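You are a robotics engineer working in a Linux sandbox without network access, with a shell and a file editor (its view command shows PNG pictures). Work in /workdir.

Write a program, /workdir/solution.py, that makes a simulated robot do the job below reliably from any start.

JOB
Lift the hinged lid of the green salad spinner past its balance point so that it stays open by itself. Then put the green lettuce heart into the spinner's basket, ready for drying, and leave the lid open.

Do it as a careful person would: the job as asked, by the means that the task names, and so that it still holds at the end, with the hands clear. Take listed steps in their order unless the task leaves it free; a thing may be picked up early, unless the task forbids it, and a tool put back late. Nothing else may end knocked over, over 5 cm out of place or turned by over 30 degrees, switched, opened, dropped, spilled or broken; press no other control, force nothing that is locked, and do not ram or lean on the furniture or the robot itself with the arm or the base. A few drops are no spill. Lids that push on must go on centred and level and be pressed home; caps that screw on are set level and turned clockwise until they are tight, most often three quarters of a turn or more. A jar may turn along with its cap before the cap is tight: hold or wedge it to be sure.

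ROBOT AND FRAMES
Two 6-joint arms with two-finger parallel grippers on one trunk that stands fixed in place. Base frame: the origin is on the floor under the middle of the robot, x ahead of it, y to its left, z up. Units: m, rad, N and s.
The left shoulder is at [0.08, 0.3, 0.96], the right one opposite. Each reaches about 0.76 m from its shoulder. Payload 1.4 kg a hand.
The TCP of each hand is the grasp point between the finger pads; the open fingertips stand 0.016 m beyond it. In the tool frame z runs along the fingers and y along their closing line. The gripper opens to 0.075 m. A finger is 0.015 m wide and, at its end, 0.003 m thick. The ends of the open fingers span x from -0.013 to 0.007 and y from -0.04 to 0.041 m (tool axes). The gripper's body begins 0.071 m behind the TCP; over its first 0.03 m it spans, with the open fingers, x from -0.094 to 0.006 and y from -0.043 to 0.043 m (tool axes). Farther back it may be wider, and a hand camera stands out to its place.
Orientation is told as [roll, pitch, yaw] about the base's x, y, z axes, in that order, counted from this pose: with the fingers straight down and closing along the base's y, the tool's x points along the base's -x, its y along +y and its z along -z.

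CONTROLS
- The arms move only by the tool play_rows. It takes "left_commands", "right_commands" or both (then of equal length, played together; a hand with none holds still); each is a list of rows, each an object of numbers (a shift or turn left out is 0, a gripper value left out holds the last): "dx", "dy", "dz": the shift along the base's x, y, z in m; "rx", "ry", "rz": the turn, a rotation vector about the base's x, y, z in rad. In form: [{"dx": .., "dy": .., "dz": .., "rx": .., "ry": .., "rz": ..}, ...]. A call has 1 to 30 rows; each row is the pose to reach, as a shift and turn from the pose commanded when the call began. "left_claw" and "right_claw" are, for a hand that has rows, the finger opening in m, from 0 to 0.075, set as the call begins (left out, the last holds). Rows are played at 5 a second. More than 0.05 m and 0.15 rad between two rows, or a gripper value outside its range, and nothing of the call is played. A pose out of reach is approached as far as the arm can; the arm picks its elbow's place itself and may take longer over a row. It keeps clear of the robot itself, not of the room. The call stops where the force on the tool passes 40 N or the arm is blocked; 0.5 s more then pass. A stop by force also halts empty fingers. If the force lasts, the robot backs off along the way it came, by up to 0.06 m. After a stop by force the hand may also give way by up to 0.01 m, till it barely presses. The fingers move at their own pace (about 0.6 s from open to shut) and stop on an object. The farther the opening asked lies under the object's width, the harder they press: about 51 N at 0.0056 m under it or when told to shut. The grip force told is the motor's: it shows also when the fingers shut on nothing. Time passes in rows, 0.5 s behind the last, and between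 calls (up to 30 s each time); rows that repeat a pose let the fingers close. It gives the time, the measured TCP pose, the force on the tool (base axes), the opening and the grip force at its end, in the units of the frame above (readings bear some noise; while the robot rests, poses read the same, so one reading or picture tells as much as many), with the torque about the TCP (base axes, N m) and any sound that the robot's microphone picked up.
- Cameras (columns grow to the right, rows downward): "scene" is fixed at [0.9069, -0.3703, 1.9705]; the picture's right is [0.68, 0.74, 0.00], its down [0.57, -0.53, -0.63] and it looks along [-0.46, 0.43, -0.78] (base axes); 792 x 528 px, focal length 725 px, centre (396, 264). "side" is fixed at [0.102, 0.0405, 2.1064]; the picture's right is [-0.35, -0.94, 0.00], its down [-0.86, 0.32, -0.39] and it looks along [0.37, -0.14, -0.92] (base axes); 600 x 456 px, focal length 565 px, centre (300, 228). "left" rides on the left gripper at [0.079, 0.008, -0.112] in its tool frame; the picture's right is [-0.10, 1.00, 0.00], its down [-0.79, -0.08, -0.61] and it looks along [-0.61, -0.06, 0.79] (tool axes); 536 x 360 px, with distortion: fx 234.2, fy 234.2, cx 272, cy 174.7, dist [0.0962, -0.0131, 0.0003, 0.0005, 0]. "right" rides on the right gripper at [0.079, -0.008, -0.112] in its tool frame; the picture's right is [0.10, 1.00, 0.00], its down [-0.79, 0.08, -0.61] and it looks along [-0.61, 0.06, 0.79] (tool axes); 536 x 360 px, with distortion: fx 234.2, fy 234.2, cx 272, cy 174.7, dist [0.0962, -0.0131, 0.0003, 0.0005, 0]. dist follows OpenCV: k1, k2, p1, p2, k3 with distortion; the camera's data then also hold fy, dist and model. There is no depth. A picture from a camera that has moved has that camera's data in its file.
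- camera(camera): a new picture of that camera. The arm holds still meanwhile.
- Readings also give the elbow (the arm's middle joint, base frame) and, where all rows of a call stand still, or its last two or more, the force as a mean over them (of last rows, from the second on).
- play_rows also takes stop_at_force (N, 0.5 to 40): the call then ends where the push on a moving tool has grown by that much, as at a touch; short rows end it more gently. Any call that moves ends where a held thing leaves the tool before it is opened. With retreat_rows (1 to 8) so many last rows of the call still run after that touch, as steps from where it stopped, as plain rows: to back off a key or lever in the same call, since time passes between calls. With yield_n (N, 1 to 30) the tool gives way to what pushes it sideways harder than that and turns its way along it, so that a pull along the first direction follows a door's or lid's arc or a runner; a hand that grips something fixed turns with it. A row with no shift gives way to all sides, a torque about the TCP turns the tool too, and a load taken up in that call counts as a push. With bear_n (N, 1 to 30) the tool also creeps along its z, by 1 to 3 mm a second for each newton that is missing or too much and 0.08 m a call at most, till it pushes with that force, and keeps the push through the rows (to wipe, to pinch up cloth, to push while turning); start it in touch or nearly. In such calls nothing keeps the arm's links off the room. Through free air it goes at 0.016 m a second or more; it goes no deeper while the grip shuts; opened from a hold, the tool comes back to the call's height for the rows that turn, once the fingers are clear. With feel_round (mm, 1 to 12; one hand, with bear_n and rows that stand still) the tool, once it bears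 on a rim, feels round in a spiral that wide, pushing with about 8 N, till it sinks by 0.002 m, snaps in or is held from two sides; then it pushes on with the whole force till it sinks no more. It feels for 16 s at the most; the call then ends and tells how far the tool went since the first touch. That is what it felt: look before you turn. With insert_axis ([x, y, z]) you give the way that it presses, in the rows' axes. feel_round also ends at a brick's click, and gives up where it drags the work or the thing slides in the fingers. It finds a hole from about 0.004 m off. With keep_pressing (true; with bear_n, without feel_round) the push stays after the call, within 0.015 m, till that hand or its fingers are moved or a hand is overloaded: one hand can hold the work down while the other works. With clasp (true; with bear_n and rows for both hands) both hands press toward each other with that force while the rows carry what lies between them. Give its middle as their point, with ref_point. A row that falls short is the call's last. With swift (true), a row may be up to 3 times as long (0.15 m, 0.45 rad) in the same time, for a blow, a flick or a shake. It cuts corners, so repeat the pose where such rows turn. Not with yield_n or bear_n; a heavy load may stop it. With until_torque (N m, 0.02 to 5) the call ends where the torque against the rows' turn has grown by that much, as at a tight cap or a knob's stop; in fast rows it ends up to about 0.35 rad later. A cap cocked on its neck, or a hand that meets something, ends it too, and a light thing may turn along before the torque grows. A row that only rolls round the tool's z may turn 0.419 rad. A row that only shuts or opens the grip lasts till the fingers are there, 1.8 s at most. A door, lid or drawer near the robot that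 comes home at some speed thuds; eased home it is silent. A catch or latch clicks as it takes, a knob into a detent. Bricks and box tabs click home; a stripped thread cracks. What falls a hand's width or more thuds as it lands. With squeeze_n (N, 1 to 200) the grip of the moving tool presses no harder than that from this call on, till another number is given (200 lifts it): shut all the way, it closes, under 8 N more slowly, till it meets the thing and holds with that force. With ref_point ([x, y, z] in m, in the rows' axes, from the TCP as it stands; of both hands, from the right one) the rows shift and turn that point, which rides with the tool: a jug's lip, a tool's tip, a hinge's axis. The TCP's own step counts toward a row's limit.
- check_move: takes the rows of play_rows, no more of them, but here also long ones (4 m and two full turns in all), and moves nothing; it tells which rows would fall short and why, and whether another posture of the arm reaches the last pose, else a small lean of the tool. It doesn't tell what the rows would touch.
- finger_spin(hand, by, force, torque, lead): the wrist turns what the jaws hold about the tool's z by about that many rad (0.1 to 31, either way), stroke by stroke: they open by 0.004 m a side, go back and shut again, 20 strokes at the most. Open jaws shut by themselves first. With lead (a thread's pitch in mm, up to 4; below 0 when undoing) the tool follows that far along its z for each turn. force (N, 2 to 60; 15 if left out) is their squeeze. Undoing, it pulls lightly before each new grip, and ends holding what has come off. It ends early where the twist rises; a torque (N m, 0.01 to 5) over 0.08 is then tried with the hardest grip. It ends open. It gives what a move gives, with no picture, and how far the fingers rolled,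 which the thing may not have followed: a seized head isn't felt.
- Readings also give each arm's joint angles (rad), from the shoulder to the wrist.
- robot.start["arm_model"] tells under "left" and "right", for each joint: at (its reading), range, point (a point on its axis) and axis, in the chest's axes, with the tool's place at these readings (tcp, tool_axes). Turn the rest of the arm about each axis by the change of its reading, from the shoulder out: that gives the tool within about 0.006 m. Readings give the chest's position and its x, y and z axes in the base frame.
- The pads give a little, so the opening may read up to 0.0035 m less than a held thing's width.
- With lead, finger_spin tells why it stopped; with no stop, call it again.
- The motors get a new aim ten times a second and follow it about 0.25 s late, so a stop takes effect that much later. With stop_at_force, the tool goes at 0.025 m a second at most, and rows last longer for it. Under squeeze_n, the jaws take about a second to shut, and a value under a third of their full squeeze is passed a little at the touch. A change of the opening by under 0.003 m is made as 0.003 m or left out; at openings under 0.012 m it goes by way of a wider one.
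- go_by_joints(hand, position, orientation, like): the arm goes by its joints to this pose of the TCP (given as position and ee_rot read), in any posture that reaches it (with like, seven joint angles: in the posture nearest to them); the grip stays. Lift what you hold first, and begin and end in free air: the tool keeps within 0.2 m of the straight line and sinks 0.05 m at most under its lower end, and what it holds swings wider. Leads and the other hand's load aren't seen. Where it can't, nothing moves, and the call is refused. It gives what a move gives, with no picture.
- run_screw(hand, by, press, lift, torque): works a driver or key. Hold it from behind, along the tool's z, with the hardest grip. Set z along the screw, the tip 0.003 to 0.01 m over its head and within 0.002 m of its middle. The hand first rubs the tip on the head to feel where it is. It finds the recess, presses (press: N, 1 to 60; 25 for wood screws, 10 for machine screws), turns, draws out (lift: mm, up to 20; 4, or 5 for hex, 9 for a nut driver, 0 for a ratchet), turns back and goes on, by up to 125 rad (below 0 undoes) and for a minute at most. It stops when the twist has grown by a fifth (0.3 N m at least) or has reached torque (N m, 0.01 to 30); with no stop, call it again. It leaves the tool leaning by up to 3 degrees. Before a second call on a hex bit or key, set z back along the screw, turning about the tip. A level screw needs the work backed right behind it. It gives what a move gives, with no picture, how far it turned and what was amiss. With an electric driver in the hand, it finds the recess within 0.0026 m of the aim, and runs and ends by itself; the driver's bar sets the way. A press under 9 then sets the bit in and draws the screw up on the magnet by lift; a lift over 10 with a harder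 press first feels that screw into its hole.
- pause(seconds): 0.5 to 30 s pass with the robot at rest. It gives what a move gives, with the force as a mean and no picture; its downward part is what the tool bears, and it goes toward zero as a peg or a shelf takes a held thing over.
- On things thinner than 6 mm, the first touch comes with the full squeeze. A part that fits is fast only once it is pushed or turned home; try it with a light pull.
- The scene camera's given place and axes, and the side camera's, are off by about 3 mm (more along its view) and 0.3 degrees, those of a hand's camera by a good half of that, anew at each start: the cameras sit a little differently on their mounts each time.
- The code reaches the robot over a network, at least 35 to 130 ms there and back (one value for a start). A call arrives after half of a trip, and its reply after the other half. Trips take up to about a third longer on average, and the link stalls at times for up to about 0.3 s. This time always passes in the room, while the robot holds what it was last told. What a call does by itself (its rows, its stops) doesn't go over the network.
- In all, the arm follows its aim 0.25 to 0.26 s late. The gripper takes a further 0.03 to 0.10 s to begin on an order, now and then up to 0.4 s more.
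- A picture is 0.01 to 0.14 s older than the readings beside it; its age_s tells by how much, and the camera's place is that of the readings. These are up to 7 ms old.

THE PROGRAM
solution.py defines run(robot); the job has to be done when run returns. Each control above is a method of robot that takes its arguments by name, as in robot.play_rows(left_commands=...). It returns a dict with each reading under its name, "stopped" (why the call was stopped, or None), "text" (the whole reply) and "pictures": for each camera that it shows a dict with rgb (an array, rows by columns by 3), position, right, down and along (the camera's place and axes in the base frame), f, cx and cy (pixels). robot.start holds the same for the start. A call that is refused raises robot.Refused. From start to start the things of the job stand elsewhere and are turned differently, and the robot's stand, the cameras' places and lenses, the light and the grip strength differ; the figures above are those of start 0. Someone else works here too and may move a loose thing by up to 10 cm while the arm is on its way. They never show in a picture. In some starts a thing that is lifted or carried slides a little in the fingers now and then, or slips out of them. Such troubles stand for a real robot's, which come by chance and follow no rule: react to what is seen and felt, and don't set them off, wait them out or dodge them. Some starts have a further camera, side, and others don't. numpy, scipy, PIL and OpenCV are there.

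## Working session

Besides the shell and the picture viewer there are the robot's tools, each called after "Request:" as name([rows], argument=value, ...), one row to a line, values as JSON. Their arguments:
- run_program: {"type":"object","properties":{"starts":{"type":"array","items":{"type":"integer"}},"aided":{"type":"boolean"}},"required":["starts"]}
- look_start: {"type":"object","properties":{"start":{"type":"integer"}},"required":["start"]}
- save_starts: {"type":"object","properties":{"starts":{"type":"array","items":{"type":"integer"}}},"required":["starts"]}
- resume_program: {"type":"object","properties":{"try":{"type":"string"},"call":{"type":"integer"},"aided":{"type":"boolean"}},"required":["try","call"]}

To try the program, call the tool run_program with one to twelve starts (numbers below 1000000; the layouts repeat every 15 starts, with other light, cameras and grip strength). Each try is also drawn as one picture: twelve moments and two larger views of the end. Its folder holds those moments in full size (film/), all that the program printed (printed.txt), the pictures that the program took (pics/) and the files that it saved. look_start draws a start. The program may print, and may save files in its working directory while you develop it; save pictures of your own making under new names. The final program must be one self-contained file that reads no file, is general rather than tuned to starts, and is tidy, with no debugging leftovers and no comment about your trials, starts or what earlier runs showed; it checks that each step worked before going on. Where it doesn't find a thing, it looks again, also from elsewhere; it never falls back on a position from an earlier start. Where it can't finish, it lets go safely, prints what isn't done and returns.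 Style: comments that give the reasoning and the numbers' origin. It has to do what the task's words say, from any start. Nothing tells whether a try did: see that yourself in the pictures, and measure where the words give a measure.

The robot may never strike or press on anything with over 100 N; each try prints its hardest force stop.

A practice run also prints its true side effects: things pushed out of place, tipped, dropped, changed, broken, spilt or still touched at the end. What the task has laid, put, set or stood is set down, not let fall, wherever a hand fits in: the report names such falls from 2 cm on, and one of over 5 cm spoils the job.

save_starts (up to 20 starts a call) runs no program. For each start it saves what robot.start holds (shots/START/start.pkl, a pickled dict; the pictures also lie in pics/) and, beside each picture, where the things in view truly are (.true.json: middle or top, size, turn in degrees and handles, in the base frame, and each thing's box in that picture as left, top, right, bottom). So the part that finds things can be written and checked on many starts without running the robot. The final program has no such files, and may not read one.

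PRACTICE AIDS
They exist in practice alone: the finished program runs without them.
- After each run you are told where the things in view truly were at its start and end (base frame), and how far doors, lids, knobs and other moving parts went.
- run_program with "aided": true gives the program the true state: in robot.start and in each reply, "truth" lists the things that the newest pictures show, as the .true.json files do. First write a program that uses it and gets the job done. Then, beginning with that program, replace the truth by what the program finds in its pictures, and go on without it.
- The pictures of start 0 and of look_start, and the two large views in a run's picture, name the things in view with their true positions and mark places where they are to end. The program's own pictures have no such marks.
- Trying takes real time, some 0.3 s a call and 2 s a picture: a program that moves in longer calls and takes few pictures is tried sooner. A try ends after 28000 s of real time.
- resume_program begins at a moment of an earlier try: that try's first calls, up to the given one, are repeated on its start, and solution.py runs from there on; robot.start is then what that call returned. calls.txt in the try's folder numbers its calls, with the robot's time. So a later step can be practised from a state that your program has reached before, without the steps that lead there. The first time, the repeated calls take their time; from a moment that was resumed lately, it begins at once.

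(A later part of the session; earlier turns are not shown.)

```bash
cd /workdir; cat dev/dbg.py dev/shifttest.py dev/build.sh; cat runs/017_start60/log.txt | cut -c1-220
```

```text
# ======== development hooks (not part of the final program)
import pickle, time, os, traceback
np.set_printoptions(precision=3,suppress=True,linewidth=220)
LOG=open('log.txt','w'); REC=[]; CNT=[0]
def log(*a): print(*a,file=LOG,flush=True)
def _overlay(thing,view,x0,x1,name):
    im=view.rgb[:,:,::-1].copy(); bl=None
    for x,col in ((x0,(255,255,0)),(x1,(255,0,255))):
        view.aim(x); c=thing.corners(x,view); bl=thing.blind(view)
        for kind,mix,nr in thing.contours(view,c,x):
            for u in view.project(mix@c): cv2.circle(im,(int(u[0]*8),int(u[1]*8)),7,col,-1,cv2.LINE_AA,3)
    cv2.drawContours(im,cv2.findContours(bl,cv2.RETR_LIST,cv2.CHAIN_APPROX_NONE)[0],-1,(0,0,255),1)
    os.makedirs('fits',exist_ok=True); cv2.imwrite('fits/'+name+'.jpg',im,[1,88])
_vi=View.__init__
def vi(s,name,picture,arms,x):
    _vi(s,name,picture,arms,x); s.rgb=np.asarray(picture['rgb']); s.id=len(REC)
    REC.append(dict(name=name,picture={k:v for k,v in picture.items() if k!='rgb'},png=cv2.imencode('.png',s.rgb)[1],q={h:(a.q,a.gap) for h,a in arms.items()},x=x.copy(),cov=JOB[0].belief.cov.copy(),holder=JOB[0].lettuce.holder,at=JOB[0].lettuce.gripped_at))
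View.__init__=vi
_fit=Belief.fit
def fit(s,thing,views):
    f=_fit(s,thing,views); CNT[0]+=1; sc=np.array([1e3,1e3,1/DEG,1/DEG]) if thing.block==SPINNER else np.array([1e3,1e3,1e3,1/DEG,1/DEG]); ex=''
    for v in views:
        _overlay(thing,v,s.x,f.x,'%03d_%s_%s'%(CNT[0],thing.name[:3],v.name))
        if v.name in BASE: ex+=' hand %s off %s'%(((true_pose(v.name,v.joints[v.name],f.x)[0]-true_pose(v.name,v.joints[v.name],s.x)[0])*1e3).round(1),(f.x[ERRORS[v.name]][:6]/DEG).round(1))
    log('  fit',CNT[0],thing.name[:7],[(v.name,v.id) for v in views],'sup',f.support.round(2),'sur %.0f'%f.surprise,(f.x[thing.block]*sc).round(1),'d',((f.x-s.x)[thing.block]*sc).round(1),ex)
    return f
Belief.fit=fit
def _wrap(cls,name,show=False):
    g=getattr(cls,name)
    def w(s,*a,**k):
        t=time.process_time()
        if not show: log(name,[x.hand if isinstance(x,Arm) else '' for x in a])
        try: r=g(s,*a,**k)
        except Setback as e: log('  !!',name,e); raise
        if show:
            for p in (r if isinstance(r,list) or not isinstance(r,Plan) else [r]): log('  ',name,p.arm.hand,'cost %.1f'%p.cost,p.values.round(3),'%.1fs'%(time.process_time()-t))
        return r
    setattr(cls,name,w)
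for n in 'clear_hands find_spinner open_lid survey_lid take_handle raise_lid lower_lid let_go_of_handle reach_under_lid push_lid_over locate_lettuce pick lay_on_table lay_in_basket let_go_of_lettuce look_into_basket put_back'.split():
    if hasattr(Job,n): _wrap(Job,n)
for n in 'plan_opening plan_picking plan_turning plan_placing'.split(): _wrap(Planner,n,True)
_pp=Planner.plan_placing
def pp(s,arm,middle,axis,near=None):
    p=_pp(s,arm,middle,axis,near); f=s.placing_faults(arm,p.values[None],middle,axis)
    log('      held',(middle*1e3).round(),axis.round(2),'margin %.2f room %.0f let %.0f sink %.0f'%(f[0].min(),f[1].min()*1e3,f[2].min()*1e3,f[3][0]*1e3)); return p
Planner.plan_placing=pp
_play=Arm.play
def play(s,postures,claw=None,**o):
    try: return _play(s,postures,claw,**o)
    finally:
        a,b=forward(s.hand,s.q),forward(s.hand,np.array(postures[-1])); r=LAST[0]
        log('    play',s.hand[0],len(postures),'t %.1f'%r['t'],'at',s.pose()[0],'err',((a[0]-b[0])*1e3).round(1),'%.1fdeg'%(Rot.from_matrix(a[1]@b[1].T).magnitude()/DEG),'gap',s.gap,'F',r[s.hand+'_force'],r['stopped'] or '',[l for l in r['text'].split('\n') if 'sound' in l.lower() or 'hear' in l.lower() or 'out of reach' in l] or '')
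Arm.play=play
LAST=[None]; JOB=[None]
_read=Arm.read
def read(s,reply): LAST[0]=reply; return _read(s,reply)
Arm.read=read
_ji=Job.__init__
def ji(s,robot):
    JOB[0]=s; _ji(s,robot)
    if os.environ.get('NOSIDE') or NOSIDE: s.fixed=['scene']
Job.__init__=ji
_sb=Lettuce.share_in_basket
def sb(s,v): r=_sb(s,v); log('  share',v.name,'%.2f'%r); return r
Lettuce.share_in_basket=sb
_run=run
def run(robot):
    try: _run(robot)
    except Exception: log(traceback.format_exc()); print(traceback.format_exc()[-700:])
    finally: pickle.dump(dict(rec=REC,start={k:v for k,v in robot.start.items() if k not in('pictures','truth')},mount={h:a.mount for h,a in JOB[0].arms.items()}),open('rec.pkl','wb'))
# own tests of the recoveries
DROP=None; SHIFT={}
_follow=Arm.follow
def follow(s,postures,pace,*a):
    global DROP
    names=[sys._getframe(i).f_code.co_name for i in range(1,4)]
    if DROP is not None and names==['go','go_to','lay_in_basket']:
        k=max(1,int(len(postures)*DROP)); DROP=None; _follow(s,postures[:k],pace); log('  DROP at',s.pose()[0]); s.set_gap(OPEN); s.set_gap(0.0); raise Setback('test drop')
    _follow(s,postures,pace,*a)
import sys
Arm.follow=follow
def _shifter(name):
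    g=getattr(Job,name)
    def w(s,*a,**k):
        if name in SHIFT:
            i,d=SHIFT.pop(name); s.belief.x[i:i+len(d)]+=d; log('  SHIFT',name,i,d)
        return g(s,*a,**k)
    setattr(Job,name,w)
for n in 'take_handle reach_under_lid pick lay_in_basket survey_lid'.split(): _shifter(n)
NOSIDE=True
_run2=run
def run(robot):
    rng=np.random.default_rng(int(np.asarray(robot.start['pictures']['scene']['rgb']).sum())); a=rng.uniform(0,6.28); d=rng.uniform(0.04,0.1)*np.array([np.cos(a),np.sin(a)])
    name=rng.choice(['survey_lid','take_handle','lay_in_basket','lay_in_basket']); SHIFT[str(name)]=(0,np.r_[d,rng.uniform(-.3,.3)])
    a=rng.uniform(0,6.28); d=rng.uniform(0.02,0.1)*np.array([np.cos(a),np.sin(a)]); SHIFT['pick']=(4,np.r_[d,0,rng.uniform(-.3,.3)])
    print(SHIFT); _run2(robot)
#!/bin/bash
# dev/build.sh [dbg] [extra python lines]
cd /workdir; cat src/[1-5]_*.py > solution.py
if [ "$1" = dbg ]; then cat dev/dbg.py >> solution.py; echo "NOSIDE=False" >> solution.py; echo "$2" >> solution.py; fi
python3 -m py_compile solution.py && wc -l solution.py
clear_hands []
    play l 8 t 3.0 at [0.264 0.397 1.183] err [-2.4 -2.8 -4.2] 1.0deg gap 0.075 F [0.4, -3.8, -5.6]  
    play r 8 t 5.2 at [ 0.265 -0.398  1.182] err [-1.3  1.3 -5.3] 1.2deg gap 0.075 F [-2.3, -1.8, -5.9]  
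find_spinner []
  fit 1 salad s [('scene', 0)] sup [0.83] sur 1 [547.7  50.4  -0.3   0. ] d [ 7.7 -9.6 -0.3  0. ] 
  fit 2 salad s [('scene', 0)] sup [0.79] sur 0 [547.4  50.1   3.6   0. ] d [-0.2 -0.3 -0.4  0. ] 
put_back []
open_lid []
   plan_opening right cost 0.3 [1.344 1.33 ] 1.5s
   plan_opening left cost 0.6 [-0.055  0.058 -0.482  1.753 -0.054  0.008  0.021  1.795  1.21 ] 1.5s
  SHIFT survey_lid 0 [ 0.054  0.017 -0.109]
survey_lid ['left']
    play l 11 t 10.0 at [0.472 0.119 1.189] err [-1.4  5.1  3.2] 0.5deg gap 0.075 F [-6.8, 3.8, -8.5]  
  fit 3 salad s [('left', 1)] sup [0.49] sur 8 [598.   63.5  -2.7   0.1] d [-3.3 -4.1 -0.1  0. ]  hand [9.4 6.7 1.9] off [ 0.8 -0.1  0.1  0.1  2.9 -1.6]
survey_lid ['right']
    play l 11 t 13.1 at [0.27  0.399 1.193] err [ 5.6 -3.3  4.1] 1.2deg gap 0.075 F [1.9, -2.4, -0.9]  
    play r 14 t 16.6 at [ 0.476 -0.019  1.184] err [-1.3 -4.6  8. ] 1.5deg gap 0.075 F [0.0, -0.2, 0.5]  
  fit 4 salad s [('right', 2)] sup [0.4] sur 3 [596.3  63.6  -2.9   0.1] d [-1.7  0.1 -0.2  0.1]  hand [11.5 -3.7 -2.2] off [-0.4  0.   0.1  0.3 -1.6  1.7]
  fit 5 salad s [('right', 2), ('scene', 3)] sup [0.4  0.01] sur 3 [596.2  63.5  -2.9   0.1] d [-1.8  0.  -0.1  0.1]  hand [11.5 -3.6 -2.3] off [-0.4  0.   0.1  0.3 -1.6  1.7]
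  !! survey_lid the salad spinner isn't where it was
  !! open_lid the salad spinner isn't where it was
clear_hands []
    play r 14 t 20.6 at [ 0.27  -0.397  1.187] err [ 4.   2.1 -0.8] 0.5deg gap 0.075 F [3.3, 1.3, 5.4]  
find_spinner []
  fit 6 salad s [('scene', 4)] sup [0.82] sur 1 [544.   47.8  -0.5   0. ] d [  4.  -12.2   2.2   0. ] 
  fit 7 salad s [('scene', 4)] sup [0.8] sur 0 [544.1  47.9   3.8   0.1] d [ 0.1  0.1 -0.2  0. ] 
put_back []
open_lid []
   plan_opening right cost 0.3 [1.353 1.317] 1.7s
   plan_opening left cost 0.5 [-0.058  0.058 -0.849  1.645 -0.049  0.    -0.916  1.716 -1.745] 1.7s
survey_lid ['left']
    play l 11 t 25.6 at [0.42  0.106 1.184] err [-2.2  3.3 -4.8] 1.3deg gap 0.075 F [-2.1, 2.1, -3.0]  
  fit 8 salad s [('left', 5)] sup [0.05] sur 0 [544.4  48.2   3.2  -0. ] d [ 0.3  0.3 -0.6 -0.1]  hand [-0.3 -0.4  0. ] off [ 0.9 -0.1  0.1  0.4  3.1 -1.3]
  fit 9 salad s [('left', 5), ('scene', 6)] sup [0.05 0.8 ] sur 1 [544.2  48.2   3.3  -0. ] d [ 0.1  0.3 -0.5 -0.1]  hand [ 1.7 -0.1  2.3] off [ 0.9 -0.1  0.1  0.1  3.1 -1.3]
survey_lid ['right']
    play l 11 t 28.8 at [0.267 0.401 1.196] err [ 2.6 -2.8  4.7] 1.1deg gap 0.075 F [2.9, -2.1, 1.5]  
    play r 13 t 32.2 at [ 0.427 -0.027  1.183] err [-3.3 -2.9 -1.9] 0.7deg gap 0.075 F [-1.3, -0.8, -2.3]  
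  fit 10 salad s [('right', 7)] sup [0.81] sur 1 [544.5  48.5   3.   -0. ] d [ 0.2  0.2 -0.3  0. ]  hand [-2.  -8.9 -6.5] off [ 0.1 -0.   0.   1.9  0.5  0.8]
take_handle ['']
    play r 7 t 35.0 at [0.387 0.046 1.099] err [ 2.2  5.7 -4. ] 1.0deg gap 0.075 F [2.8, 3.7, 2.2]  
  fit 11 salad s [('right', 8)] sup [0.84] sur 2 [544.5  48.5   2.2  -0. ] d [ 0.1  0.  -0.8 -0. ]  hand [-3.5  1.1  0.3] off [ 0.5  0.1  0.2  1.4 -0.1 -0.2]
    play r 4 t 36.6 at [0.41  0.038 1.098] err [-4.9 -5.1  1.4] 0.3deg gap 0.075 F [-3.0, -3.6, -1.8]  
    play r 1 t 37.5 at [0.415 0.044 1.098] err [0.7 0.7 1.2] 0.6deg gap 0.075 F [-4.9, -6.8, -4.0]  
  fit 12 salad s [('right', 9)] sup [0.76] sur 1 [544.6  48.4   2.   -0. ] d [ 0.1 -0.  -0.2  0. ]  hand [-1.5  0.7 -0. ] off [ 0.6  0.1  0.4  1.2 -0.3 -0.5]
    play r 4 t 39.1 at [0.442 0.046 1.091] err [-1.8  0.8  0.7] 0.3deg gap 0.075 F [-2.3, -3.9, -1.6]  
    play r 1 t 39.9 at [0.445 0.046 1.092] err [0.9 0.6 1.6] 0.3deg gap 0.075 F [-1.8, -1.3, 0.0]  
    play r 10 t 43.5 at [0.445 0.045 1.092] err [ 0.2 -0.4  0.1] 0.2deg gap 0.0498 F [-0.7, 0.7, 0.5]  
raise_lid ['']
    play r 16 t 47.4 at [0.486 0.046 1.198] err [-1.8  0.1 -8.8] 1.3deg gap 0.05 F [-5.5, -8.3, -6.8]  
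reach_under_lid ['']
    play l 4 t 49.2 at [0.268 0.402 1.194] err [-1.4 -0.2 -1.6] 0.4deg gap 0.0 F [0.0, 1.7, 2.3]  
    play l 20 t 53.9 at [0.432 0.18  1.123] err [-0.   1.6  2.5] 0.8deg gap 0.0 F [1.0, 0.7, 3.4]  
  fit 13 salad s [('left', 10)] sup [0.1] sur 4 [545.8  49.6   1.4  34.3] d [ 1.1  1.2 -0.5  4.3]  hand [-1.5 -1.5 -3.7] off [ 0.9 -0.2  0.4  0.1  2.5 -1.4]
  fit 14 salad s [('left', 10), ('scene', 11)] sup [0.   0.87] sur 1 [544.7  48.9   0.8  29.7] d [ 0.   0.5 -1.2 -0.3]  hand [-0.  -0.1  0. ] off [ 0.9 -0.1  0.1 -0.1  2.7 -1.9]
    play l 3 t 55.5 at [0.456 0.148 1.115] err [-3.6 -1.3 -7.4] 0.6deg gap 0.0 F [-3.8, 2.1, -0.1]  
    play l 3 t 56.8 at [0.486 0.12  1.129] err [-0.3  0.3  4.1] 0.8deg gap 0.0 F [-3.0, 2.0, -3.4]  
  fit 15 salad s [('left', 12)] sup [0.] sur 0 [544.7  48.9   0.8  29.7] d [0. 0. 0. 0.]  hand [0. 0. 0.] off [ 0.9 -0.1  0.1 -0.1  2.7 -1.9]
  fit 16 salad s [('left', 12), ('scene', 13)] sup [0.   0.88] sur 0 [544.7  48.9   0.7  29.7] d [ 0.   0.  -0.1  0. ]  hand [-0. -0.  0.] off [ 0.9 -0.1  0.1 -0.1  2.6 -1.9]
    play l 3 t 58.4 at [0.495 0.119 1.141] err [ 1.7 -1.  -3.2] 0.1deg gap 0.0 F [-2.4, 1.2, -1.4]  
let_go_of_handle ['right']
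    play r 4 t 60.9 at [0.487 0.047 1.2  ] err [0.8 0.5 1.9] 0.4deg gap 0.0748 F [0.2, -0.3, 1.4]  
    play r 4 t 62.4 at [0.425 0.05  1.218] err [ 5.8  5.5 -1.2] 1.6deg gap 0.0748 F [2.2, 3.4, 2.7]  
    play r 17 t 67.0 at [ 0.26  -0.409  1.187] err [-3.4 -6.3  6.1] 0.6deg gap 0.0748 F [1.5, 0.7, 5.4]  
push_lid_over ['']
    play l 29 t 73.5 at [0.669 0.061 1.253] err [-5.7 -3.9 10.2] 1.3deg gap 0.0 F [-2.6, -0.6, 0.6]  
  fit 17 salad s [('left', 14), ('scene', 15)] sup [0.11 0.34] sur 6 [543.1  47.3   3.6  92.8] d [-1.5 -1.6  3.  -3.2]  hand [-1.8 -2.1 -0.9] off [ 0.7 -0.2  0.1  0.2  1.  -1.9]
  fit 18 salad s [('left', 14), ('scene', 15), ('scene', 16)] sup [0.03 0.77 0.77] sur 8 [544.6  48.   -0.4  90.2] d [-0.1 -1.  -1.1 -5.8]  hand [-8.1  0.5  5.4] off [ 0.9 -0.1  0.4 -1.6  2.  -3.1]
    play l 5 t 76.2 at [0.678 0.054 1.263] err [-11.4  -7.2  21.1] 3.8deg gap 0.0 F [-11.0, 1.9, -1.6]  
  fit 19 salad s [('left', 17), ('scene', 18)] sup [0.04 0.75] sur 2 [543.2  47.9  -0.5  95.9] d [-1.4 -0.  -0.1 -4.1]  hand [-1.  -0.8 -1. ] off [ 0.9 -0.   0.4 -1.7  1.3 -3.4]
    play l 4 t 78.1 at [0.694 0.056 1.242] err [-0.8 -5.1  2.1] 1.4deg gap 0.0 F [-6.4, 1.7, -1.1]  
  fit 20 salad s [('left', 19), ('scene', 20)] sup [0.15 0.25] sur 3 [546.1  52.1  -1.5  99.8] d [ 2.9  4.1 -1.  -0.2]  hand [-0.1 -0.7 -0.9] off [ 0.9  0.   0.4 -1.7  1.9 -3.4]
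  fit 21 salad s [('left', 19), ('scene', 20), ('scene', 21)] sup [0.16 0.25 0.27] sur 4 [546.   53.5  -1.7  99.8] d [ 2.8  5.6 -1.2 -0.2]  hand [-0.1 -0.7 -0.9] off [ 0.9  0.   0.4 -1.7  1.9 -3.4]
    play l 6 t 80.7 at [0.693 0.054 1.244] err [ 17.   12.2 -31.5] 5.6deg gap 0.0 F [0.7, -0.7, 0.5]  
    play l 3 t 82.0 at [0.661 0.101 1.231] err [ 3.3 -0.5 -3.4] 1.0deg gap 0.0 F [10.3, -3.5, 2.9]  
    play l 4 t 84.2 at [0.662 0.101 1.229] err [ 0.3 -0.5 -2. ] 0.3deg gap 0.075 F [-1.5, -0.2, -1.0]  
  !! push_lid_over the salad spinner isn't where it was
  !! open_lid the salad spinner isn't where it was
clear_hands []
    play l 20 t 89.6 at [0.266 0.409 1.202] err [-1.7  1.   7.7] 1.0deg gap 0.075 F [3.6, -1.0, 4.0]  
find_spinner []
  fit 22 salad s [('scene', 22)] sup [0.38] sur 6 [550.9  47.8 -10.5  98.7] d [ 10.9  17.8 -10.   -1.3] 
    play l 15 t 93.6 at [0.446 0.07  1.203] err [-5.3  0.6 -0.9] 0.9deg gap 0.075 F [-5.1, 5.3, -8.3]  
  fit 23 salad s [('left', 23)] sup [0.26] sur 3 [651.4 -56.8   6.4  84.6] d [-8.6  3.2  7.  -5.4]  hand [ 2.2 -1.6  1.3] off [ 0.8 -0.   0.5 -2.1  1.2 -3.4]
    play l 20 t 98.7 at [0.535 0.232 1.208] err [ 2.6 -0.3  0.6] 1.1deg gap 0.075 F [-6.5, -0.9, -7.3]  
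  fit 24 salad s [('left', 24)] sup [0.12] sur 1 [792.2  41.5  -2.   97.7] d [-2.8 -3.5 -1.5 -2.3]  hand [1.7 1.2 0.8] off [ 0.9 -0.   0.4 -2.   1.6 -3. ]
    play l 15 t 102.7 at [0.369 0.242 1.202] err [ 4.2 -0.7  1.1] 1.2deg gap 0.075 F [1.5, 0.5, 1.1]  
  fit 25 salad s [('left', 25)] sup [0.38] sur 1 [601.    3.   -3.3  94.8] d [ 1.   3.  -2.8 -5.2]  hand [-1.3 -0.5 -0.7] off [ 0.9 -0.1  0.4 -1.3  1.1 -3.6]
    play l 10 t 105.7 at [0.264 0.407 1.193] err [-3.3 -0.7 -0.7] 1.1deg gap 0.075 F [1.4, -2.0, 1.2]  
    play r 8 t 108.0 at [ 0.443 -0.255  1.206] err [-1.4 -0.3  0.4] 0.3deg gap 0.0748 F [-3.3, -1.1, -6.0]  
  fit 26 salad s [('right', 26)] sup [0.96] sur 6 [554.1  55.8  -9.2  98.2] d [-15.9  10.8  -8.7  -1.8]  hand [ 4.  -2.3  0.8] off [ 0.5  0.1  0.3  0.9 -1.  -0.8]
locate_lettuce []
  fit 27 lettuce [('scene', 27)] sup [0.38] sur 1 [538.9 253.8 930.9  -0.8   0.2] d [ 8.9 -6.2 -0.1 -0.8  0.2] 
  fit 28 lettuce [('scene', 27)] sup [0.76] sur 2 [523.2 245.1 930.6 181.1   0.1] d [ -6.8 -14.9  -0.4   1.1   0.1] 
    play r 7 t 110.8 at [ 0.267 -0.401  1.183] err [0.9 4.2 0.6] 0.9deg gap 0.0748 F [1.8, 2.0, 3.9]  
    play l 8 t 113.3 at [0.43  0.251 1.084] err [-2.4  2.9  0. ] 0.3deg gap 0.075 F [1.3, 2.3, -0.2]  
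  fit 29 lettuce [('scene', 27), ('left', 28)] sup [0.2  0.75] sur 4 [551.4 257.5 931.3 184.9   0.6] d [ 1.4 -2.5  0.3 19.9  0.6]  hand [-0.9 -2.5 -3.3] off [ 1.  -0.1  0.5 -1.3  0.6 -3.6]
  fit 30 lettuce [('scene', 27), ('left', 28)] sup [0.41 0.6 ] sur 3 [540.2 258.1 931.  361.9  -0.7] d [-9.8 -1.9 -0.  16.9 -0.7]  hand [ 3.2 -1.6 -0.1] off [ 0.9 -0.   0.5 -2.   0.9 -3.5]
   plan_picking left cost 1.4 [-0.013  0.627 -0.134  0.389  0.     0.539 -0.042 -1.311  0.035  0.007  0.002  0.035  0.684] 2.4s
  SHIFT pick 4 [-0.035  0.079  0.    -0.267]
pick ['']
    play l 4 t 118.1 at [0.433 0.364 1.022] err [ 1.9 -3.1 -0.1] 0.7deg gap 0.075 F [5.3, 1.0, 3.5]  
  fit 31 lettuce [('left', 29)] sup [0.03] sur 1 [505.2 337.4 930.7 347.1  -0.7] d [-0.   0.4 -0.2  0.5  0. ]  hand [-0.7 -0.7  2.1] off [ 0.9 -0.1  0.5 -1.8  0.7 -3.4]
  fit 32 lettuce [('left', 29), ('scene', 30)] sup [0.03 0.  ] sur 1 [505.2 337.4 930.7 347.1  -0.7] d [-0.   0.4 -0.2  0.5  0. ]  hand [-0.7 -0.7  2.1] off [ 0.9 -0.1  0.5 -1.8  0.7 -3.4]
    play l 4 t 120.2 at [0.385 0.378 1.048] err [ 0.5 -0.1 -6.7] 0.4deg gap 0.075 F [1.4, -1.7, -2.6]  
  !! pick the lettuce heart isn't where it was
clear_hands []
    play l 6 t 122.0 at [0.275 0.408 1.199] err [3.  0.8 4.8] 0.9deg gap 0.075 F [-0.6, 1.3, -3.7]  
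find_spinner []
  fit 33 salad s [('scene', 31)] sup [0.77] sur 1 [556.   64.3 -12.7 100.3] d [ 1.   4.3 -3.7  0.3] 
locate_lettuce []
    play l 16 t 126.7 at [ 0.395 -0.076  1.112] err [-4.9  1.1  2.5] 0.3deg gap 0.075 F [1.1, -1.0, 1.5]  
    play l 13 t 131.2 at [0.557 0.283 1.075] err [ 1.5 -3.1  1.7] 0.8deg gap 0.075 F [-8.4, -0.7, -5.2]  
  fit 34 lettuce [('left', 34)] sup [0.61] sur 3 [564.2 269.3 930.4  14.4   0.4] d [-15.8  -0.7  -0.6  -0.6   0.4]  hand [5.  0.3 3.8] off [ 0.9 -0.1  0.6 -2.7  0.7 -3.6]
  fit 35 lettuce [('left', 34)] sup [0.73] sur 3 [567.3 269.1 930.4 186.2   0.2] d [-12.7  -0.9  -0.6  -8.8   0.2]  hand [3.7 0.2 3.7] off [ 0.9 -0.1  0.6 -2.5  0.7 -3.5]
    play l 3 t 133.1 at [0.468 0.269 1.072] err [ 2.2  0.3 -4.9] 1.1deg gap 0.075 F [5.6, 1.0, 4.1]  
  fit 36 lettuce [('left', 34), ('left', 35)] sup [0.39 0.52] sur 1 [570.1 257.1 930.7  18.1   0.3] d [-9.9 -2.9 -0.3  3.1  0.3]  hand [2.1 0.6 1. ] off [ 0.9 -0.1  0.7 -2.7  0.7 -3.3] hand [2.  0.6 0.9] off [ 0.9 -0.1  
  fit 37 lettuce [('left', 34), ('left', 35)] sup [0.66 0.49] sur 3 [566.1 263.7 930.8 193.1   1.5] d [-13.9   3.7  -0.2  -1.9   1.5]  hand [ 2.4 -1.4  0. ] off [ 0.7 -0.1  0.5 -2.4  1.2 -2. ] hand [ 2.5 -1.2  0. ] off [
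   plan_picking left cost 5.8 [-0.008  0.723  0.138  0.339  3.142  0.537 -0.073 -1.291  0.034  0.012  0.014  0.028  0.374] 2.1s
pick ['']
    play l 5 t 138.4 at [0.499 0.26  1.016] err [ 1.2 -0.2  0.8] 0.4deg gap 0.075 F [1.6, 1.2, 1.7]  
  fit 38 lettuce [('left', 36)] sup [0.39] sur 5 [560.2 264.3 931.7 192.3   0.8] d [-5.9  0.6  0.9 -0.7 -0.7]  hand [ 0.7 -0.9 -7.2] off [ 0.7 -0.3  0.8 -1.6  1.2 -1.7]
  fit 39 lettuce [('left', 36), ('scene', 37)] sup [0.52 0.07] sur 7 [556.2 264.5 931.8 192.1   0.6] d [-9.8  0.9  1.  -0.9 -0.9]  hand [-0.8 -0.7 -8.5] off [ 0.7 -0.3  0.8 -1.3  1.2 -1.7]
    play l 6 t 140.6 at [0.522 0.263 0.978] err [-2.3 -1.3  2.8] 0.9deg gap 0.075 F [-6.4, 0.4, -2.2]  
    play l 1 t 141.4 at [0.524 0.264 0.976] err [-0.4 -0.1  0.3] 0.3deg gap 0.075 F [-3.8, 0.5, -0.8]  
  fit 40 lettuce [('left', 38)] sup [0.55] sur 1 [555.  263.3 932.1 192.1   0.5] d [-1.2 -1.2  0.2  0.  -0.1]  hand [ 1.9  0.8 -1.1] off [ 0.7 -0.4  0.7 -1.1  0.9 -1.5]
    play l 4 t 143.1 at [0.544 0.265 0.953] err [0.1 0.9 0.2] 0.5deg gap 0.075 F [-7.9, 0.2, -2.9]  
  fit 41 lettuce [('left', 39)] sup [0.51] sur 1 [554.  262.7 932.1 192.2   0.3] d [-1.  -0.6  0.1  0.  -0.2]  hand [1.  0.3 0. ] off [ 0.7 -0.4  0.6 -0.9  0.7 -1.4]
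    play l 3 t 144.6 at [0.559 0.264 0.936] err [ 0.  -0.3  1.1] 0.1deg gap 0.075 F [-6.1, 0.6, -1.6]  
    play l 10 t 147.9 at [0.56  0.264 0.936] err [ 0.6 -0.2  0.6] 0.2deg gap 0.061 F [-4.2, 0.3, -0.3]  
    play l 9 t 150.3 at [0.557 0.265 0.987] err [ -3.4   1.4 -19.6] 2.9deg gap 0.061 F [-2.7, 0.2, -4.6]  
lay_in_basket []
  fit 42 lettuce [('left', 40)] sup [0.7] sur 0 [552.5 263.2 931.7 191.    2.1] d [-1.6  0.5 -0.4 -1.2  1.8]  hand [-0.  0.  0.] off [ 0.7 -0.4  0.6 -0.9  0.7 -1.4]
   plan_placing left cost 6.0 [ 0.525 -0.112 -1.381  0.038  0.007  0.01   0.05   0.426] 0.9s
      held [ 9.  2. -2.] [ 0.77  0.02 -0.64] margin 0.10 room 8 let 4 sink 18
    play l 26 t 158.2 at [0.575 0.08  1.177] err [2.  2.1 6.9] 3.5deg gap 0.061 F [-9.5, 4.6, -10.1]  
  fit 43 lettuce [('left', 41)] sup [0.7] sur 0 [550.7 263.2 931.5 190.6   3.8] d [-1.7  0.  -0.3 -0.4  1.7]  hand [-0.  0. -0.] off [ 0.7 -0.4  0.6 -0.9  0.7 -1.4]
  fit 44 salad s [('left', 41)] sup [0.23] sur 1 [557.9  64.3 -12.7 100.3] d [-0.2  0.2  0.1  0. ]  hand [-1.6 -2.7  0.6] off [ 0.5 -0.4  0.6 -1.   0.3 -1.8]
  fit 45 salad s [('left', 41), ('scene', 42)] sup [0.22 0.9 ] sur 1 [558.1  64.  -12.7 100.2] d [ 0.  -0.1  0.1 -0.1]  hand [-1.5 -3.4  0.7] off [ 0.5 -0.4  0.6 -1.1  0.2 -1.8]
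   plan_placing left cost 7.4 [ 0.525 -0.143 -1.431  0.04   0.004  0.012  0.049  0.464] 0.3s
      held [10.  2. -3.] [ 0.79  0.03 -0.61] margin 0.10 room 7 let 2 sink 18
    play l 13 t 162.2 at [0.572 0.076 1.081] err [-2.2  0.   2. ] 0.5deg gap 0.061 F [-9.4, 5.8, -8.5]  
  fit 46 lettuce [('left', 43)] sup [0.72] sur 0 [551.1 263.  932.6 190.8   2.2] d [ 0.3 -0.2  1.1  0.2 -1.7]  hand [-0.  0. -0.] off [ 0.5 -0.4  0.6 -1.1  0.2 -1.8]
  fit 47 salad s [('left', 43)] sup [0.01] sur 0 [558.1  64.1 -12.7 100.2] d [ 0.1  0.1 -0.   0. ]  hand [-0.6 -1.2 -0.8] off [ 0.5 -0.4  0.6 -1.   0.5 -2. ]
  fit 48 salad s [('left', 43), ('scene', 44)] sup [0.02 0.82] sur 1 [558.2  63.9 -12.7 100.1] d [ 0.1 -0.  -0.  -0. ]  hand [-1.1 -1.5 -1.6] off [ 0.4 -0.4  0.6 -1.1  0.6 -2. ]
   plan_placing left cost 6.6 [ 0.532 -0.123 -1.407  0.039  0.006  0.012  0.05   0.424] 0.3s
      held [ 9.  2. -3.] [ 0.77  0.03 -0.64] margin 0.09 room 8 let 3 sink 19
    play l 11 t 166.0 at [0.598 0.059 1.026] err [ 4.  -2.6 23.7] 4.0deg gap 0.061 F [-11.2, 6.1, -1.9]  
    play l 4 t 167.5 at [0.599 0.057 1.025] err [ 5.4 -4.1 22.2] 3.9deg gap 0.0609 F [-1.4, 2.0, 7.4]  
let_go_of_lettuce ['left']
    play l 4 t 169.1 at [0.602 0.057 1.026] err [2.6 0.2 1.5] 0.4deg gap 0.0665 F [-5.7, 5.1, 4.6]  
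    play l 4 t 170.8 at [0.605 0.057 1.03 ] err [ 3.6 -0.3  3.5] 1.2deg gap 0.0745 F [-1.7, 2.8, 6.2]  
    play l 22 t 175.8 at [0.565 0.081 1.119] err [ -9.1   4.1 -50.4] 8.6deg gap 0.075 F [10.3, -5.1, 6.3]  
look_into_basket []
    play l 25 t 182.3 at [0.49  0.108 1.178] err [-3.2 -1.9  7.1] 1.5deg gap 0.075 F [1.2, -0.8, 0.0]  
  fit 49 salad s [('left', 45)] sup [0.38] sur 4 [558.2  64.7 -13.   99.6] d [-0.   0.7 -0.3 -0.5]  hand [-3.8  0.2 -5.4] off [ 0.4 -0.4  0.5  0.1  0.6 -2.1]
  fit 50 salad s [('left', 45), ('scene', 46)] sup [0.37 0.78] sur 4 [558.1  64.2 -12.7 100.1] d [-0.2  0.3 -0.1 -0. ]  hand [-4.   0.1 -5.4] off [ 0.4 -0.4  0.5  0.1  0.5 -2.1]
  share left 0.97
put_back []
clear_hands []
    play l 11 t 185.8 at [0.277 0.401 1.181] err [ 0.9  1.8 -0.4] 1.0deg gap 0.075 F [1.2, -2.2, -1.5]  
```

```bash
cd /workdir; sed -n '/^locate_lettuce/,$p' runs/017_start73/log.txt | cut -c1-260; echo ======; sed -n '/^locate_lettuce/,/SHIFT lay/p' runs/017_start64/log.txt | cut -c1-220
```

```text
locate_lettuce []
  fit 13 lettuce [('scene', 12)] sup [0.61] sur 2 [623.  269.3 930.9  13.6  -0. ] d [ 3.   9.3 -0.1 13.6 -0. ] 
  fit 14 lettuce [('scene', 12)] sup [0.5] sur 1 [624.4 270.2 930.9 180.2  -0.1] d [ 4.4 10.2 -0.1  0.2 -0.1] 
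    play l 10 t 68.3 at [0.518 0.264 1.075] err [-6.1 -2.5 -3.4] 1.5deg gap 0.075 F [-3.9, 1.1, -2.4]  
  fit 15 lettuce [('scene', 12), ('left', 13)] sup [0.61 0.65] sur 2 [631.2 268.8 930.1  17.6   0.5] d [-8.8  8.8 -0.9  2.6  0.5]  hand [0.8 0.9 0.9] off [-0.2  0.1  0.7 -2.6  0.   0.2]
  fit 16 lettuce [('scene', 12), ('left', 13)] sup [0.44 0.45] sur 2 [639.1 274.1 930.9 192.4  -0.8] d [-0.9 14.1 -0.1 -2.6 -0.8]  hand [-1.6 -0.4 -0.7] off [-0.3  0.1  0.6 -2.2 -0.   0.3]
   plan_picking left cost 2.5 [-0.015  0.711  0.05   0.123  0.     0.638  0.072 -1.093  0.03   0.017  0.002  0.015  0.628] 2.3s
  SHIFT pick 4 [ 0.006  0.065  0.    -0.231]
pick ['']
    play l 3 t 72.5 at [0.557 0.321 1.012] err [ 6.6 -1.9 -3.4] 0.3deg gap 0.075 F [8.0, -0.8, 2.5]  
  fit 17 lettuce [('left', 14)] sup [0.02] sur 0 [637.5 333.7 930.    4.5   0.4] d [-0.  -0.3 -0.   0.1 -0.1]  hand [-0.  1. -0.] off [-0.2  0.1  0.7 -2.7 -0.1  0.1]
  fit 18 lettuce [('left', 14), ('scene', 15)] sup [0.02 0.03] sur 0 [637.5 333.5 930.    4.2   0.4] d [ 0.  -0.4 -0.  -0.1 -0.1]  hand [ 0.   0.8 -0. ] off [-0.2  0.1  0.7 -2.7 -0.1  0.1]
    play l 4 t 74.1 at [0.514 0.319 1.055] err [1.7 3.2 3.8] 0.9deg gap 0.075 F [3.3, 1.2, 1.6]  
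  !! pick the lettuce heart isn't where it was
clear_hands []
    play l 9 t 76.5 at [0.265 0.405 1.195] err [-1.5  1.  -0.5] 0.5deg gap 0.075 F [0.0, 1.2, 0.6]  
find_spinner []
  fit 19 salad s [('scene', 16)] sup [0.76] sur 1 [546.1  -0.5  -0.9  96.5] d [ 6.1 -0.5 -0.  -3.5] 
locate_lettuce []
  fit 20 lettuce [('scene', 17)] sup [0.63] sur 2 [622.9 268.5 930.9  13.5   0.1] d [ 2.9  8.5 -0.1 13.5  0.1] 
  fit 21 lettuce [('scene', 17)] sup [0.5] sur 1 [623.7 269.4 930.9 179.7  -0.1] d [ 3.7  9.4 -0.1 -0.3 -0.1] 
    play l 10 t 79.8 at [0.516 0.266 1.078] err [-6.2  0.1  0.5] 0.6deg gap 0.075 F [-3.8, 1.3, -2.0]  
  fit 22 lettuce [('scene', 17), ('left', 18)] sup [0.57 0.67] sur 1 [632.3 268.3 930.2  17.6   0.4] d [-7.7  8.3 -0.8  2.6  0.4]  hand [0.  0.6 0.8] off [-0.2  0.1  0.7 -2.7  0.1  0.1]
  fit 23 lettuce [('scene', 17), ('left', 18)] sup [0.44 0.5 ] sur 2 [639.2 273.5 931.1 192.2  -0.7] d [-0.8 13.5  0.1 -2.8 -0.7]  hand [-1.7 -0.6 -1. ] off [-0.3  0.1  0.6 -2.3  0.   0.2]
   plan_picking left cost 2.3 [-0.016  0.708 -0.079  0.524  0.     0.642  0.083 -1.155  0.035  0.016  0.001  0.017  0.698] 2.3s
pick ['']
    play l 6 t 85.4 at [0.551 0.247 1.013] err [ 5.6 -0.5 -2.7] 0.5deg gap 0.075 F [6.7, -0.6, 0.8]  
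  fit 24 lettuce [('left', 19)] sup [0.68] sur 0 [632.7 268.4 930.1  18.3   0.2] d [ 0.5  0.1 -0.1  0.8 -0.2]  hand [-1.1 -0.4 -0.3] off [-0.2  0.1  0.8 -2.7  0.   0.2]
    play l 7 t 87.5 at [0.577 0.254 0.98 ] err [-3.5 -1.3  5.9] 1.3deg gap 0.075 F [-0.3, -0.2, 0.6]  
    play l 1 t 88.2 at [0.581 0.255 0.973] err [-0.1  0.2 -1. ] 0.1deg gap 0.075 F [-2.8, 0.6, -1.5]  
  fit 25 lettuce [('left', 20)] sup [0.59] sur 0 [633.  268.7 930.   19.    0. ] d [ 0.2  0.3 -0.1  0.7 -0.2]  hand [-0.5 -0.7  0.5] off [-0.2  0.   0.8 -2.7  0.1  0.1]
    play l 4 t 89.7 at [0.6   0.259 0.953] err [-0.2 -0.4  2.3] 0.3deg gap 0.075 F [-0.9, -0.3, 0.0]  
  fit 26 lettuce [('left', 21)] sup [0.68] sur 0 [632.6 268.5 930.1  19.5   0.1] d [-0.4 -0.2  0.1  0.4  0. ]  hand [ 0.6  0.3 -0.1] off [-0.2  0.   0.8 -2.7  0.1  0.1]
    play l 4 t 91.2 at [0.617 0.263 0.933] err [0.5 0.1 0.4] 0.2deg gap 0.075 F [-9.6, 0.9, -2.2]  
    play l 10 t 94.3 at [0.617 0.263 0.933] err [-0.1  0.   0.1] 0.1deg gap 0.0643 F [-3.4, 0.4, -0.5]  
    play l 9 t 96.7 at [0.612 0.264 0.993] err [-4.7  1.5 -9.3] 1.9deg gap 0.0643 F [-10.2, 0.3, -5.4]  
  SHIFT lay_in_basket 0 [-0.048 -0.053 -0.141]
lay_in_basket []
  fit 27 lettuce [('left', 22)] sup [0.69] sur 0 [632.6 267.4 931.5  20.1  -1.2] d [ 0.  -1.1  1.4  0.7 -1.3]  hand [-0. -0.  0.] off [-0.2  0.   0.8 -2.7  0.1  0.1]
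   plan_placing left cost 1.3 [ 0.61  -0.003 -1.289  0.036  0.004  0.001  0.016  0.359] 0.9s
      held [-12.  -1.  12.] [-0.78  0.01  0.63] margin 0.10 room 14 let 8 sink 12
    play l 28 t 104.5 at [0.546 0.089 1.164] err [ 15.7 118.3  20.2] 35.9deg gap 0.0362 F [-8.2, 4.8, -7.5] stopped in row 21 (left hand): the held thing left the tool; the commanded pose is now the measured one 
  !! lay_in_basket the left arm was stopped: stopped in row 21 (left hand): the held thing left the tool; the commanded pose is now the measured one
    play l 5 t 106.1 at [0.546 0.09  1.164] err [0.2 0.6 0.1] 0.1deg gap 0.0122 F [6.6, -4.3, 7.0]  
clear_hands []
    play l 14 t 109.4 at [0.267 0.405 1.199] err [0.9 1.2 2.4] 0.8deg gap 0.0007 F [2.2, -1.9, 1.2]  
find_spinner []
  fit 28 salad s [('scene', 23)] sup [0.76] sur 3 [546.4  -2.2  -1.   96.5] d [-8.6 -2.2  8.  -3.5] 
look_into_basket []
    play r 13 t 113.0 at [ 0.484 -0.065  1.171] err [-2.2 -3.7  1.4] 0.5deg gap 0.075 F [3.3, 0.4, 4.8]  
  fit 29 salad s [('right', 24)] sup [0.81] sur 1 [546.5  -3.3   0.3  97.1] d [ 0.  -1.   1.3  0.7]  hand [ 1.1  1.3 -0.2] off [0.1 0.3 0.1 2.7 0.4 4. ]
  share right 0.83
put_back []
clear_hands []
    play r 13 t 116.3 at [ 0.271 -0.398  1.174] err [ 3.8  3.5 -0.9] 0.2deg gap 0.075 F [-0.1, -0.3, -1.4]  
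======
locate_lettuce []
  fit 14 lettuce [('scene', 14)] sup [0.59] sur 1 [700.4 217.8 930.7 135.9   0.1] d [10.4 -2.2 -0.3  0.9  0.1] 
  fit 15 lettuce [('scene', 14)] sup [0.91] sur 0 [696.3 223.6 930.9 315.6  -0.6] d [ 6.3  3.6 -0.1  0.6 -0.6] 
    play l 12 t 72.6 at [0.582 0.236 1.071] err [-2.2  0.5 -0.4] 0.6deg gap 0.0749 F [-0.2, 0.0, 0.5]  
  fit 16 lettuce [('scene', 14), ('left', 15)] sup [0.6  0.63] sur 2 [701.  215.3 931.2 138.2  -0.8] d [11.  -4.7  0.2  3.2 -0.8]  hand [-0.1  2.5 -0.1] off [ 0.1  0.   0.5  1.1  1.2 -0.1]
  fit 17 lettuce [('scene', 14), ('left', 15)] sup [0.91 0.64] sur 1 [695.3 224.  930.5 314.3  -0.5] d [ 5.3  4.  -0.5 -0.7 -0.5]  hand [ 2.3 -0.5  1.1] off [-0.  -0.1  0.7  0.8  1.   0. ]
   plan_picking left cost 3.2 [-0.012  0.772  0.223  0.019  0.     0.606 -0.012  1.279  0.005 -0.04   0.001  0.027  0.411] 2.4s
  SHIFT pick 4 [ 0.048 -0.025  0.    -0.256]
pick ['']
  !! pick the left arm can't reach a pose it needs
clear_hands []
    play l 12 t 78.7 at [0.271 0.399 1.183] err [ 4.5 -0.7  0.6] 1.2deg gap 0.0749 F [0.4, -0.3, 3.4]  
find_spinner []
  fit 18 salad s [('scene', 16)] sup [0.73] sur 3 [541.3   3.   -1.4  99.1] d [ 16.3 -12.   -0.   -0.9] 
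locate_lettuce []
  fit 19 lettuce [('scene', 17)] sup [0.48] sur 2 [699.1 218.5 930.8 133.2  -0.3] d [ 9.1 -1.5 -0.2 13.2 -0.3] 
  fit 20 lettuce [('scene', 17)] sup [0.93] sur 2 [695.  223.6 931.  315.4  -0.5] d [ 5.   3.6 -0.  15.4 -0.5] 
    play l 12 t 82.3 at [0.579 0.238 1.074] err [-7.5  4.3 -0.8] 0.9deg gap 0.0749 F [0.2, -0.1, 0.0]  
  fit 21 lettuce [('scene', 17), ('left', 18)] sup [0.7  0.55] sur 1 [701.9 215.2 930.9 138.   -0.5] d [  1.9  -4.8  -0.1 -12.   -0.5]  hand [0.4 1.3 0.4] off [-0.  -0.   0.6  0.6  1.1  0.1]
  fit 22 lettuce [('scene', 17), ('left', 18)] sup [0.95 0.59] sur 2 [694.9 223.8 930.9 315.3  -0.9] d [ -5.1   3.8  -0.1 -14.7  -0.9]  hand [ 2.  -0.6 -0. ] off [-0.1 -0.   0.7  0.6  1.1  0.2]
   plan_picking left cost 2.8 [-0.011  0.788  0.235  0.463  0.     0.584  0.123 -0.937  0.024  0.021  0.001  0.016  0.647] 2.2s
pick ['']
    play l 12 t 88.8 at [0.622 0.271 1.002] err [ 6.  -4.3 -7.8] 1.5deg gap 0.0749 F [6.8, -0.9, 2.1]  
  fit 23 lettuce [('left', 19)] sup [0.62] sur 2 [694.8 224.9 930.5 314.5  -1.6] d [-0.1  1.1 -0.4 -0.8 -0.7]  hand [-1.1 -3.5  0.5] off [-0.2 -0.1  0.8  0.8  1.3  0.7]
    play l 6 t 90.6 at [0.648 0.257 0.981] err [-3.2  0.9 10. ] 1.5deg gap 0.0749 F [-9.3, 0.0, -1.0]  
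    play l 2 t 91.6 at [0.651 0.256 0.971] err [ 0.1 -0.  -0.4] 0.2deg gap 0.0749 F [-4.0, 0.2, -0.5]  
  fit 24 lettuce [('left', 20)] sup [0.63] sur 0 [694.6 224.4 930.5 314.7  -1.7] d [-0.2 -0.4  0.   0.2 -0.2]  hand [0.4 0.7 0.3] off [-0.2 -0.1  0.8  0.7  1.2  0.7]
    play l 4 t 93.0 at [0.67  0.244 0.953] err [0.9 0.7 2.1] 0.8deg gap 0.0749 F [-8.2, -0.3, -2.3]  
  fit 25 lettuce [('left', 21)] sup [0.71] sur 0 [694.7 224.1 930.6 315.   -1.9] d [ 0.1 -0.3  0.   0.2 -0.1]  hand [-0.3  0.5 -0. ] off [-0.2 -0.1  0.8  0.7  1.1  0.7]
    play l 4 t 94.6 at [0.686 0.234 0.933] err [ 1.3  0.3 -0.3] 0.2deg gap 0.0749 F [-14.7, 0.2, -3.7]  
    play l 10 t 97.7 at [0.687 0.234 0.933] err [1.2 0.1 0.1] 0.1deg gap 0.0646 F [-1.6, 0.1, 0.5]  
    play l 9 t 100.1 at [0.679 0.233 0.971] err [ -7.4  -0.9 -32.4] 4.9deg gap 0.0646 F [-10.2, 0.2, -5.6]  
  SHIFT lay_in_basket 0 [ 0.042 -0.049  0.234]
locate_lettuce []
  fit 53 lettuce [('scene', 52)] sup [0.54] sur 2 [711.5 208.1 930.8 147.4   0. ] d [11.5 -1.9 -0.2 12.4  0. ] 
  fit 54 lettuce [('scene', 52)] sup [0.89] sur 2 [702.8 210.7 930.9 329.7  -0.5] d [ 2.8  0.7 -0.1 14.7 -0.5] 
    play l 21 t 230.9 at [0.595 0.217 1.076] err [ 0.4 -2.2  2.2] 1.2deg gap 0.0748 F [-1.3, -0.7, -0.3]  
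  fit 55 lettuce [('scene', 52), ('left', 53)] sup [0.57 0.53] sur 5 [708.9 205.5 930.5 153.3  -0.7] d [ 8.9 -4.5 -0.5 18.3 -0.7]  hand [2.1 4.9 1.2] off [-0.2  0.1  0.8  1.4  2.4  1.6]
  fit 56 lettuce [('scene', 52), ('left', 53)] sup [0.87 0.73] sur 5 [700.5 212.2 929.6 328.7  -1.1] d [ 0.5  2.2 -1.4 13.7 -1.1]  hand [5.2 2.5 3.1] off [-0.4 -0.   0.8  1.4  2.1  1.7]
   plan_picking left cost 2.1 [-0.014  0.739  0.192  0.063  0.     0.588  0.013 -1.113  0.028  0.015  0.001  0.015  0.367] 2.5s
pick ['']
    play l 9 t 237.3 at [0.617 0.247 1.   ] err [  2.8   1.8 -12.2] 2.2deg gap 0.0748 F [10.5, -0.5, 3.1]  
  fit 57 lettuce [('left', 54)] sup [0.9] sur 0 [700.3 212.  929.7 328.2  -1.1] d [-0.2 -0.2  0.1 -0.5 -0. ]  hand [1.3 0.8 0.2] off [-0.4 -0.   0.7  1.4  2.1  1.7]
    play l 6 t 239.2 at [0.649 0.232 0.982] err [-1.8 -0.7  9.6] 1.4deg gap 0.0748 F [-9.9, 0.7, -3.4]  
    play l 2 t 240.1 at [0.651 0.232 0.975] err [ 0.4 -0.9  2.9] 0.7deg gap 0.0748 F [-3.9, 0.2, -0.5]  
    play l 1 t 240.9 at [0.651 0.233 0.973] err [0.7 0.2 1. ] 0.3deg gap 0.0748 F [-6.1, 0.0, -0.8]  
  fit 58 lettuce [('left', 55)] sup [0.75] sur 1 [700.4 212.7 929.5 328.1  -1.1] d [ 0.1  0.7 -0.2 -0.1  0. ]  hand [-0.5 -0.9  0.6] off [-0.4 -0.   0.7  1.4  2.4  1.8]
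    play l 4 t 242.4 at [0.67  0.228 0.949] err [ 0.3  1.4 -1.3] 0.3deg gap 0.0748 F [5.0, 0.0, 2.2]  
  fit 59 lettuce [('left', 56)] sup [0.69] sur 0 [700.6 212.6 929.5 328.5  -1.1] d [ 0.1 -0.1 -0.   0.3 -0. ]  hand [-0.2  0.2  0.2] off [-0.4 -0.   0.7  1.4  2.4  1.8]
    play l 4 t 243.8 at [0.686 0.219 0.933] err [ 0.3 -1.4  0.7] 0.5deg gap 0.0748 F [-14.0, 0.6, -3.0]  
    play l 10 t 247.6 at [0.687 0.22  0.927] err [ 0.4  0.2 -6.6] 0.8deg gap 0.0623 F [5.4, -0.6, 2.4]  
    play l 9 t 249.9 at [0.679 0.22  0.969] err [ -7.    0.1 -28.5] 4.5deg gap 0.0623 F [8.8, 0.6, -1.0]  
lay_in_basket []
  fit 60 lettuce [('left', 57)] sup [0.71] sur 0 [700.4 210.7 929.  328.4  -0.9] d [-0.2 -1.9 -0.5 -0.1  0.2]  hand [-0. -0.  0.] off [-0.4 -0.   0.7  1.4  2.4  1.8]
   plan_placing left cost 1.4 [ 0.561  0.041 -1.13   0.027  0.016  0.001  0.015  0.414] 0.9s
      held [-14.   0.   9.] [-0.75  0.    0.66] margin 0.10 room 14 let 8 sink 13
    play l 18 t 256.2 at [0.569 0.046 1.16 ] err [ 2.2  0.5 19.1] 3.0deg gap 0.0624 F [3.0, -0.8, 2.4]  
  fit 61 lettuce [('left', 58)] sup [0.74] sur 0 [700.6 210.9 929.2 328.2  -1.7] d [ 0.3  0.2  0.2 -0.2 -0.8]  hand [ 0. -0.  0.] off [-0.4 -0.   0.7  1.4  2.4  1.8]
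  fit 62 salad s [('left', 58)] sup [0.6] sur 1 [549.1  10.9  -7.8 101.4] d [ 0.4 -0.1 -0.1 -0.5]  hand [-0.6  0.2 -0.8] off [-0.4 -0.   0.7  1.5  2.4  0.9]
   plan_placing left cost 1.3 [ 0.568 -0.002 -1.239  0.031  0.013  0.001  0.015  0.372] 0.3s
      held [-14.   0.   9.] [-0.76  0.    0.64] margin 0.10 room 15 let 8 sink 13
    play l 14 t 260.0 at [0.572 0.044 1.054] err [ 0.3 -0.2  2.9] 0.7deg gap 0.0624 F [-10.0, 5.8, -8.1]  
  fit 63 lettuce [('left', 59)] sup [0.49] sur 1 [701.2 209.2 928.  330.4   1.3] d [ 0.6 -1.7 -1.2  2.2  3. ]  hand [-0. -0. -0.] off [-0.4 -0.   0.7  1.5  2.4  0.9]
  fit 64 salad s [('left', 59)] sup [0.48] sur 2 [549.6  10.3  -8.  100.3] d [ 0.6 -0.7 -0.2 -1.1]  hand [-1.7 -0.  -0.1] off [-0.4 -0.1  0.7  1.1  2.6  0.7]
   plan_placing left cost 1.3 [ 0.594 -0.014 -1.165  0.03   0.014  0.001  0.015  0.382] 0.3s
      held [-14.  -1.  11.] [-0.72  0.03  0.69] margin 0.10 room 14 let 8 sink 12
    play l 7 t 262.7 at [0.577 0.039 1.003] err [-1.  -2.1 -0.9] 0.5deg gap 0.0624 F [-13.7, 6.7, -7.6]  
let_go_of_lettuce ['left']
    play l 4 t 264.1 at [0.578 0.038 1.006] err [ 0.8 -1.3  3.4] 0.5deg gap 0.0685 F [-5.0, 2.6, -3.1]  
    play l 4 t 265.6 at [0.578 0.037 1.007] err [-0.1 -0.3  1.6] 0.3deg gap 0.075 F [-7.4, 3.8, -4.0]  
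    play l 18 t 269.8 at [0.577 0.045 1.133] err [ 5.8 -0.2 -7.8] 0.6deg gap 0.075 F [-6.4, 2.9, -5.7]  
look_into_basket []
    play l 5 t 272.6 at [0.468 0.042 1.171] err [ 1.1 -2.   4.4] 1.0deg gap 0.075 F [5.9, -4.6, 6.3]  
  fit 65 salad s [('left', 60)] sup [0.73] sur 0 [549.9  10.4  -8.2 100.4] d [ 0.2  0.1 -0.2  0.1]  hand [-0.3  0.5 -0.9] off [-0.4 -0.1  0.7  1.3  2.6  0.6]
  share left 0.99
put_back []
clear_hands []
    play l 19 t 277.1 at [0.258 0.4   1.186] err [-2.6  3.2  6.9] 1.0deg gap 0.075 F [2.6, -2.3, 3.9]  
```

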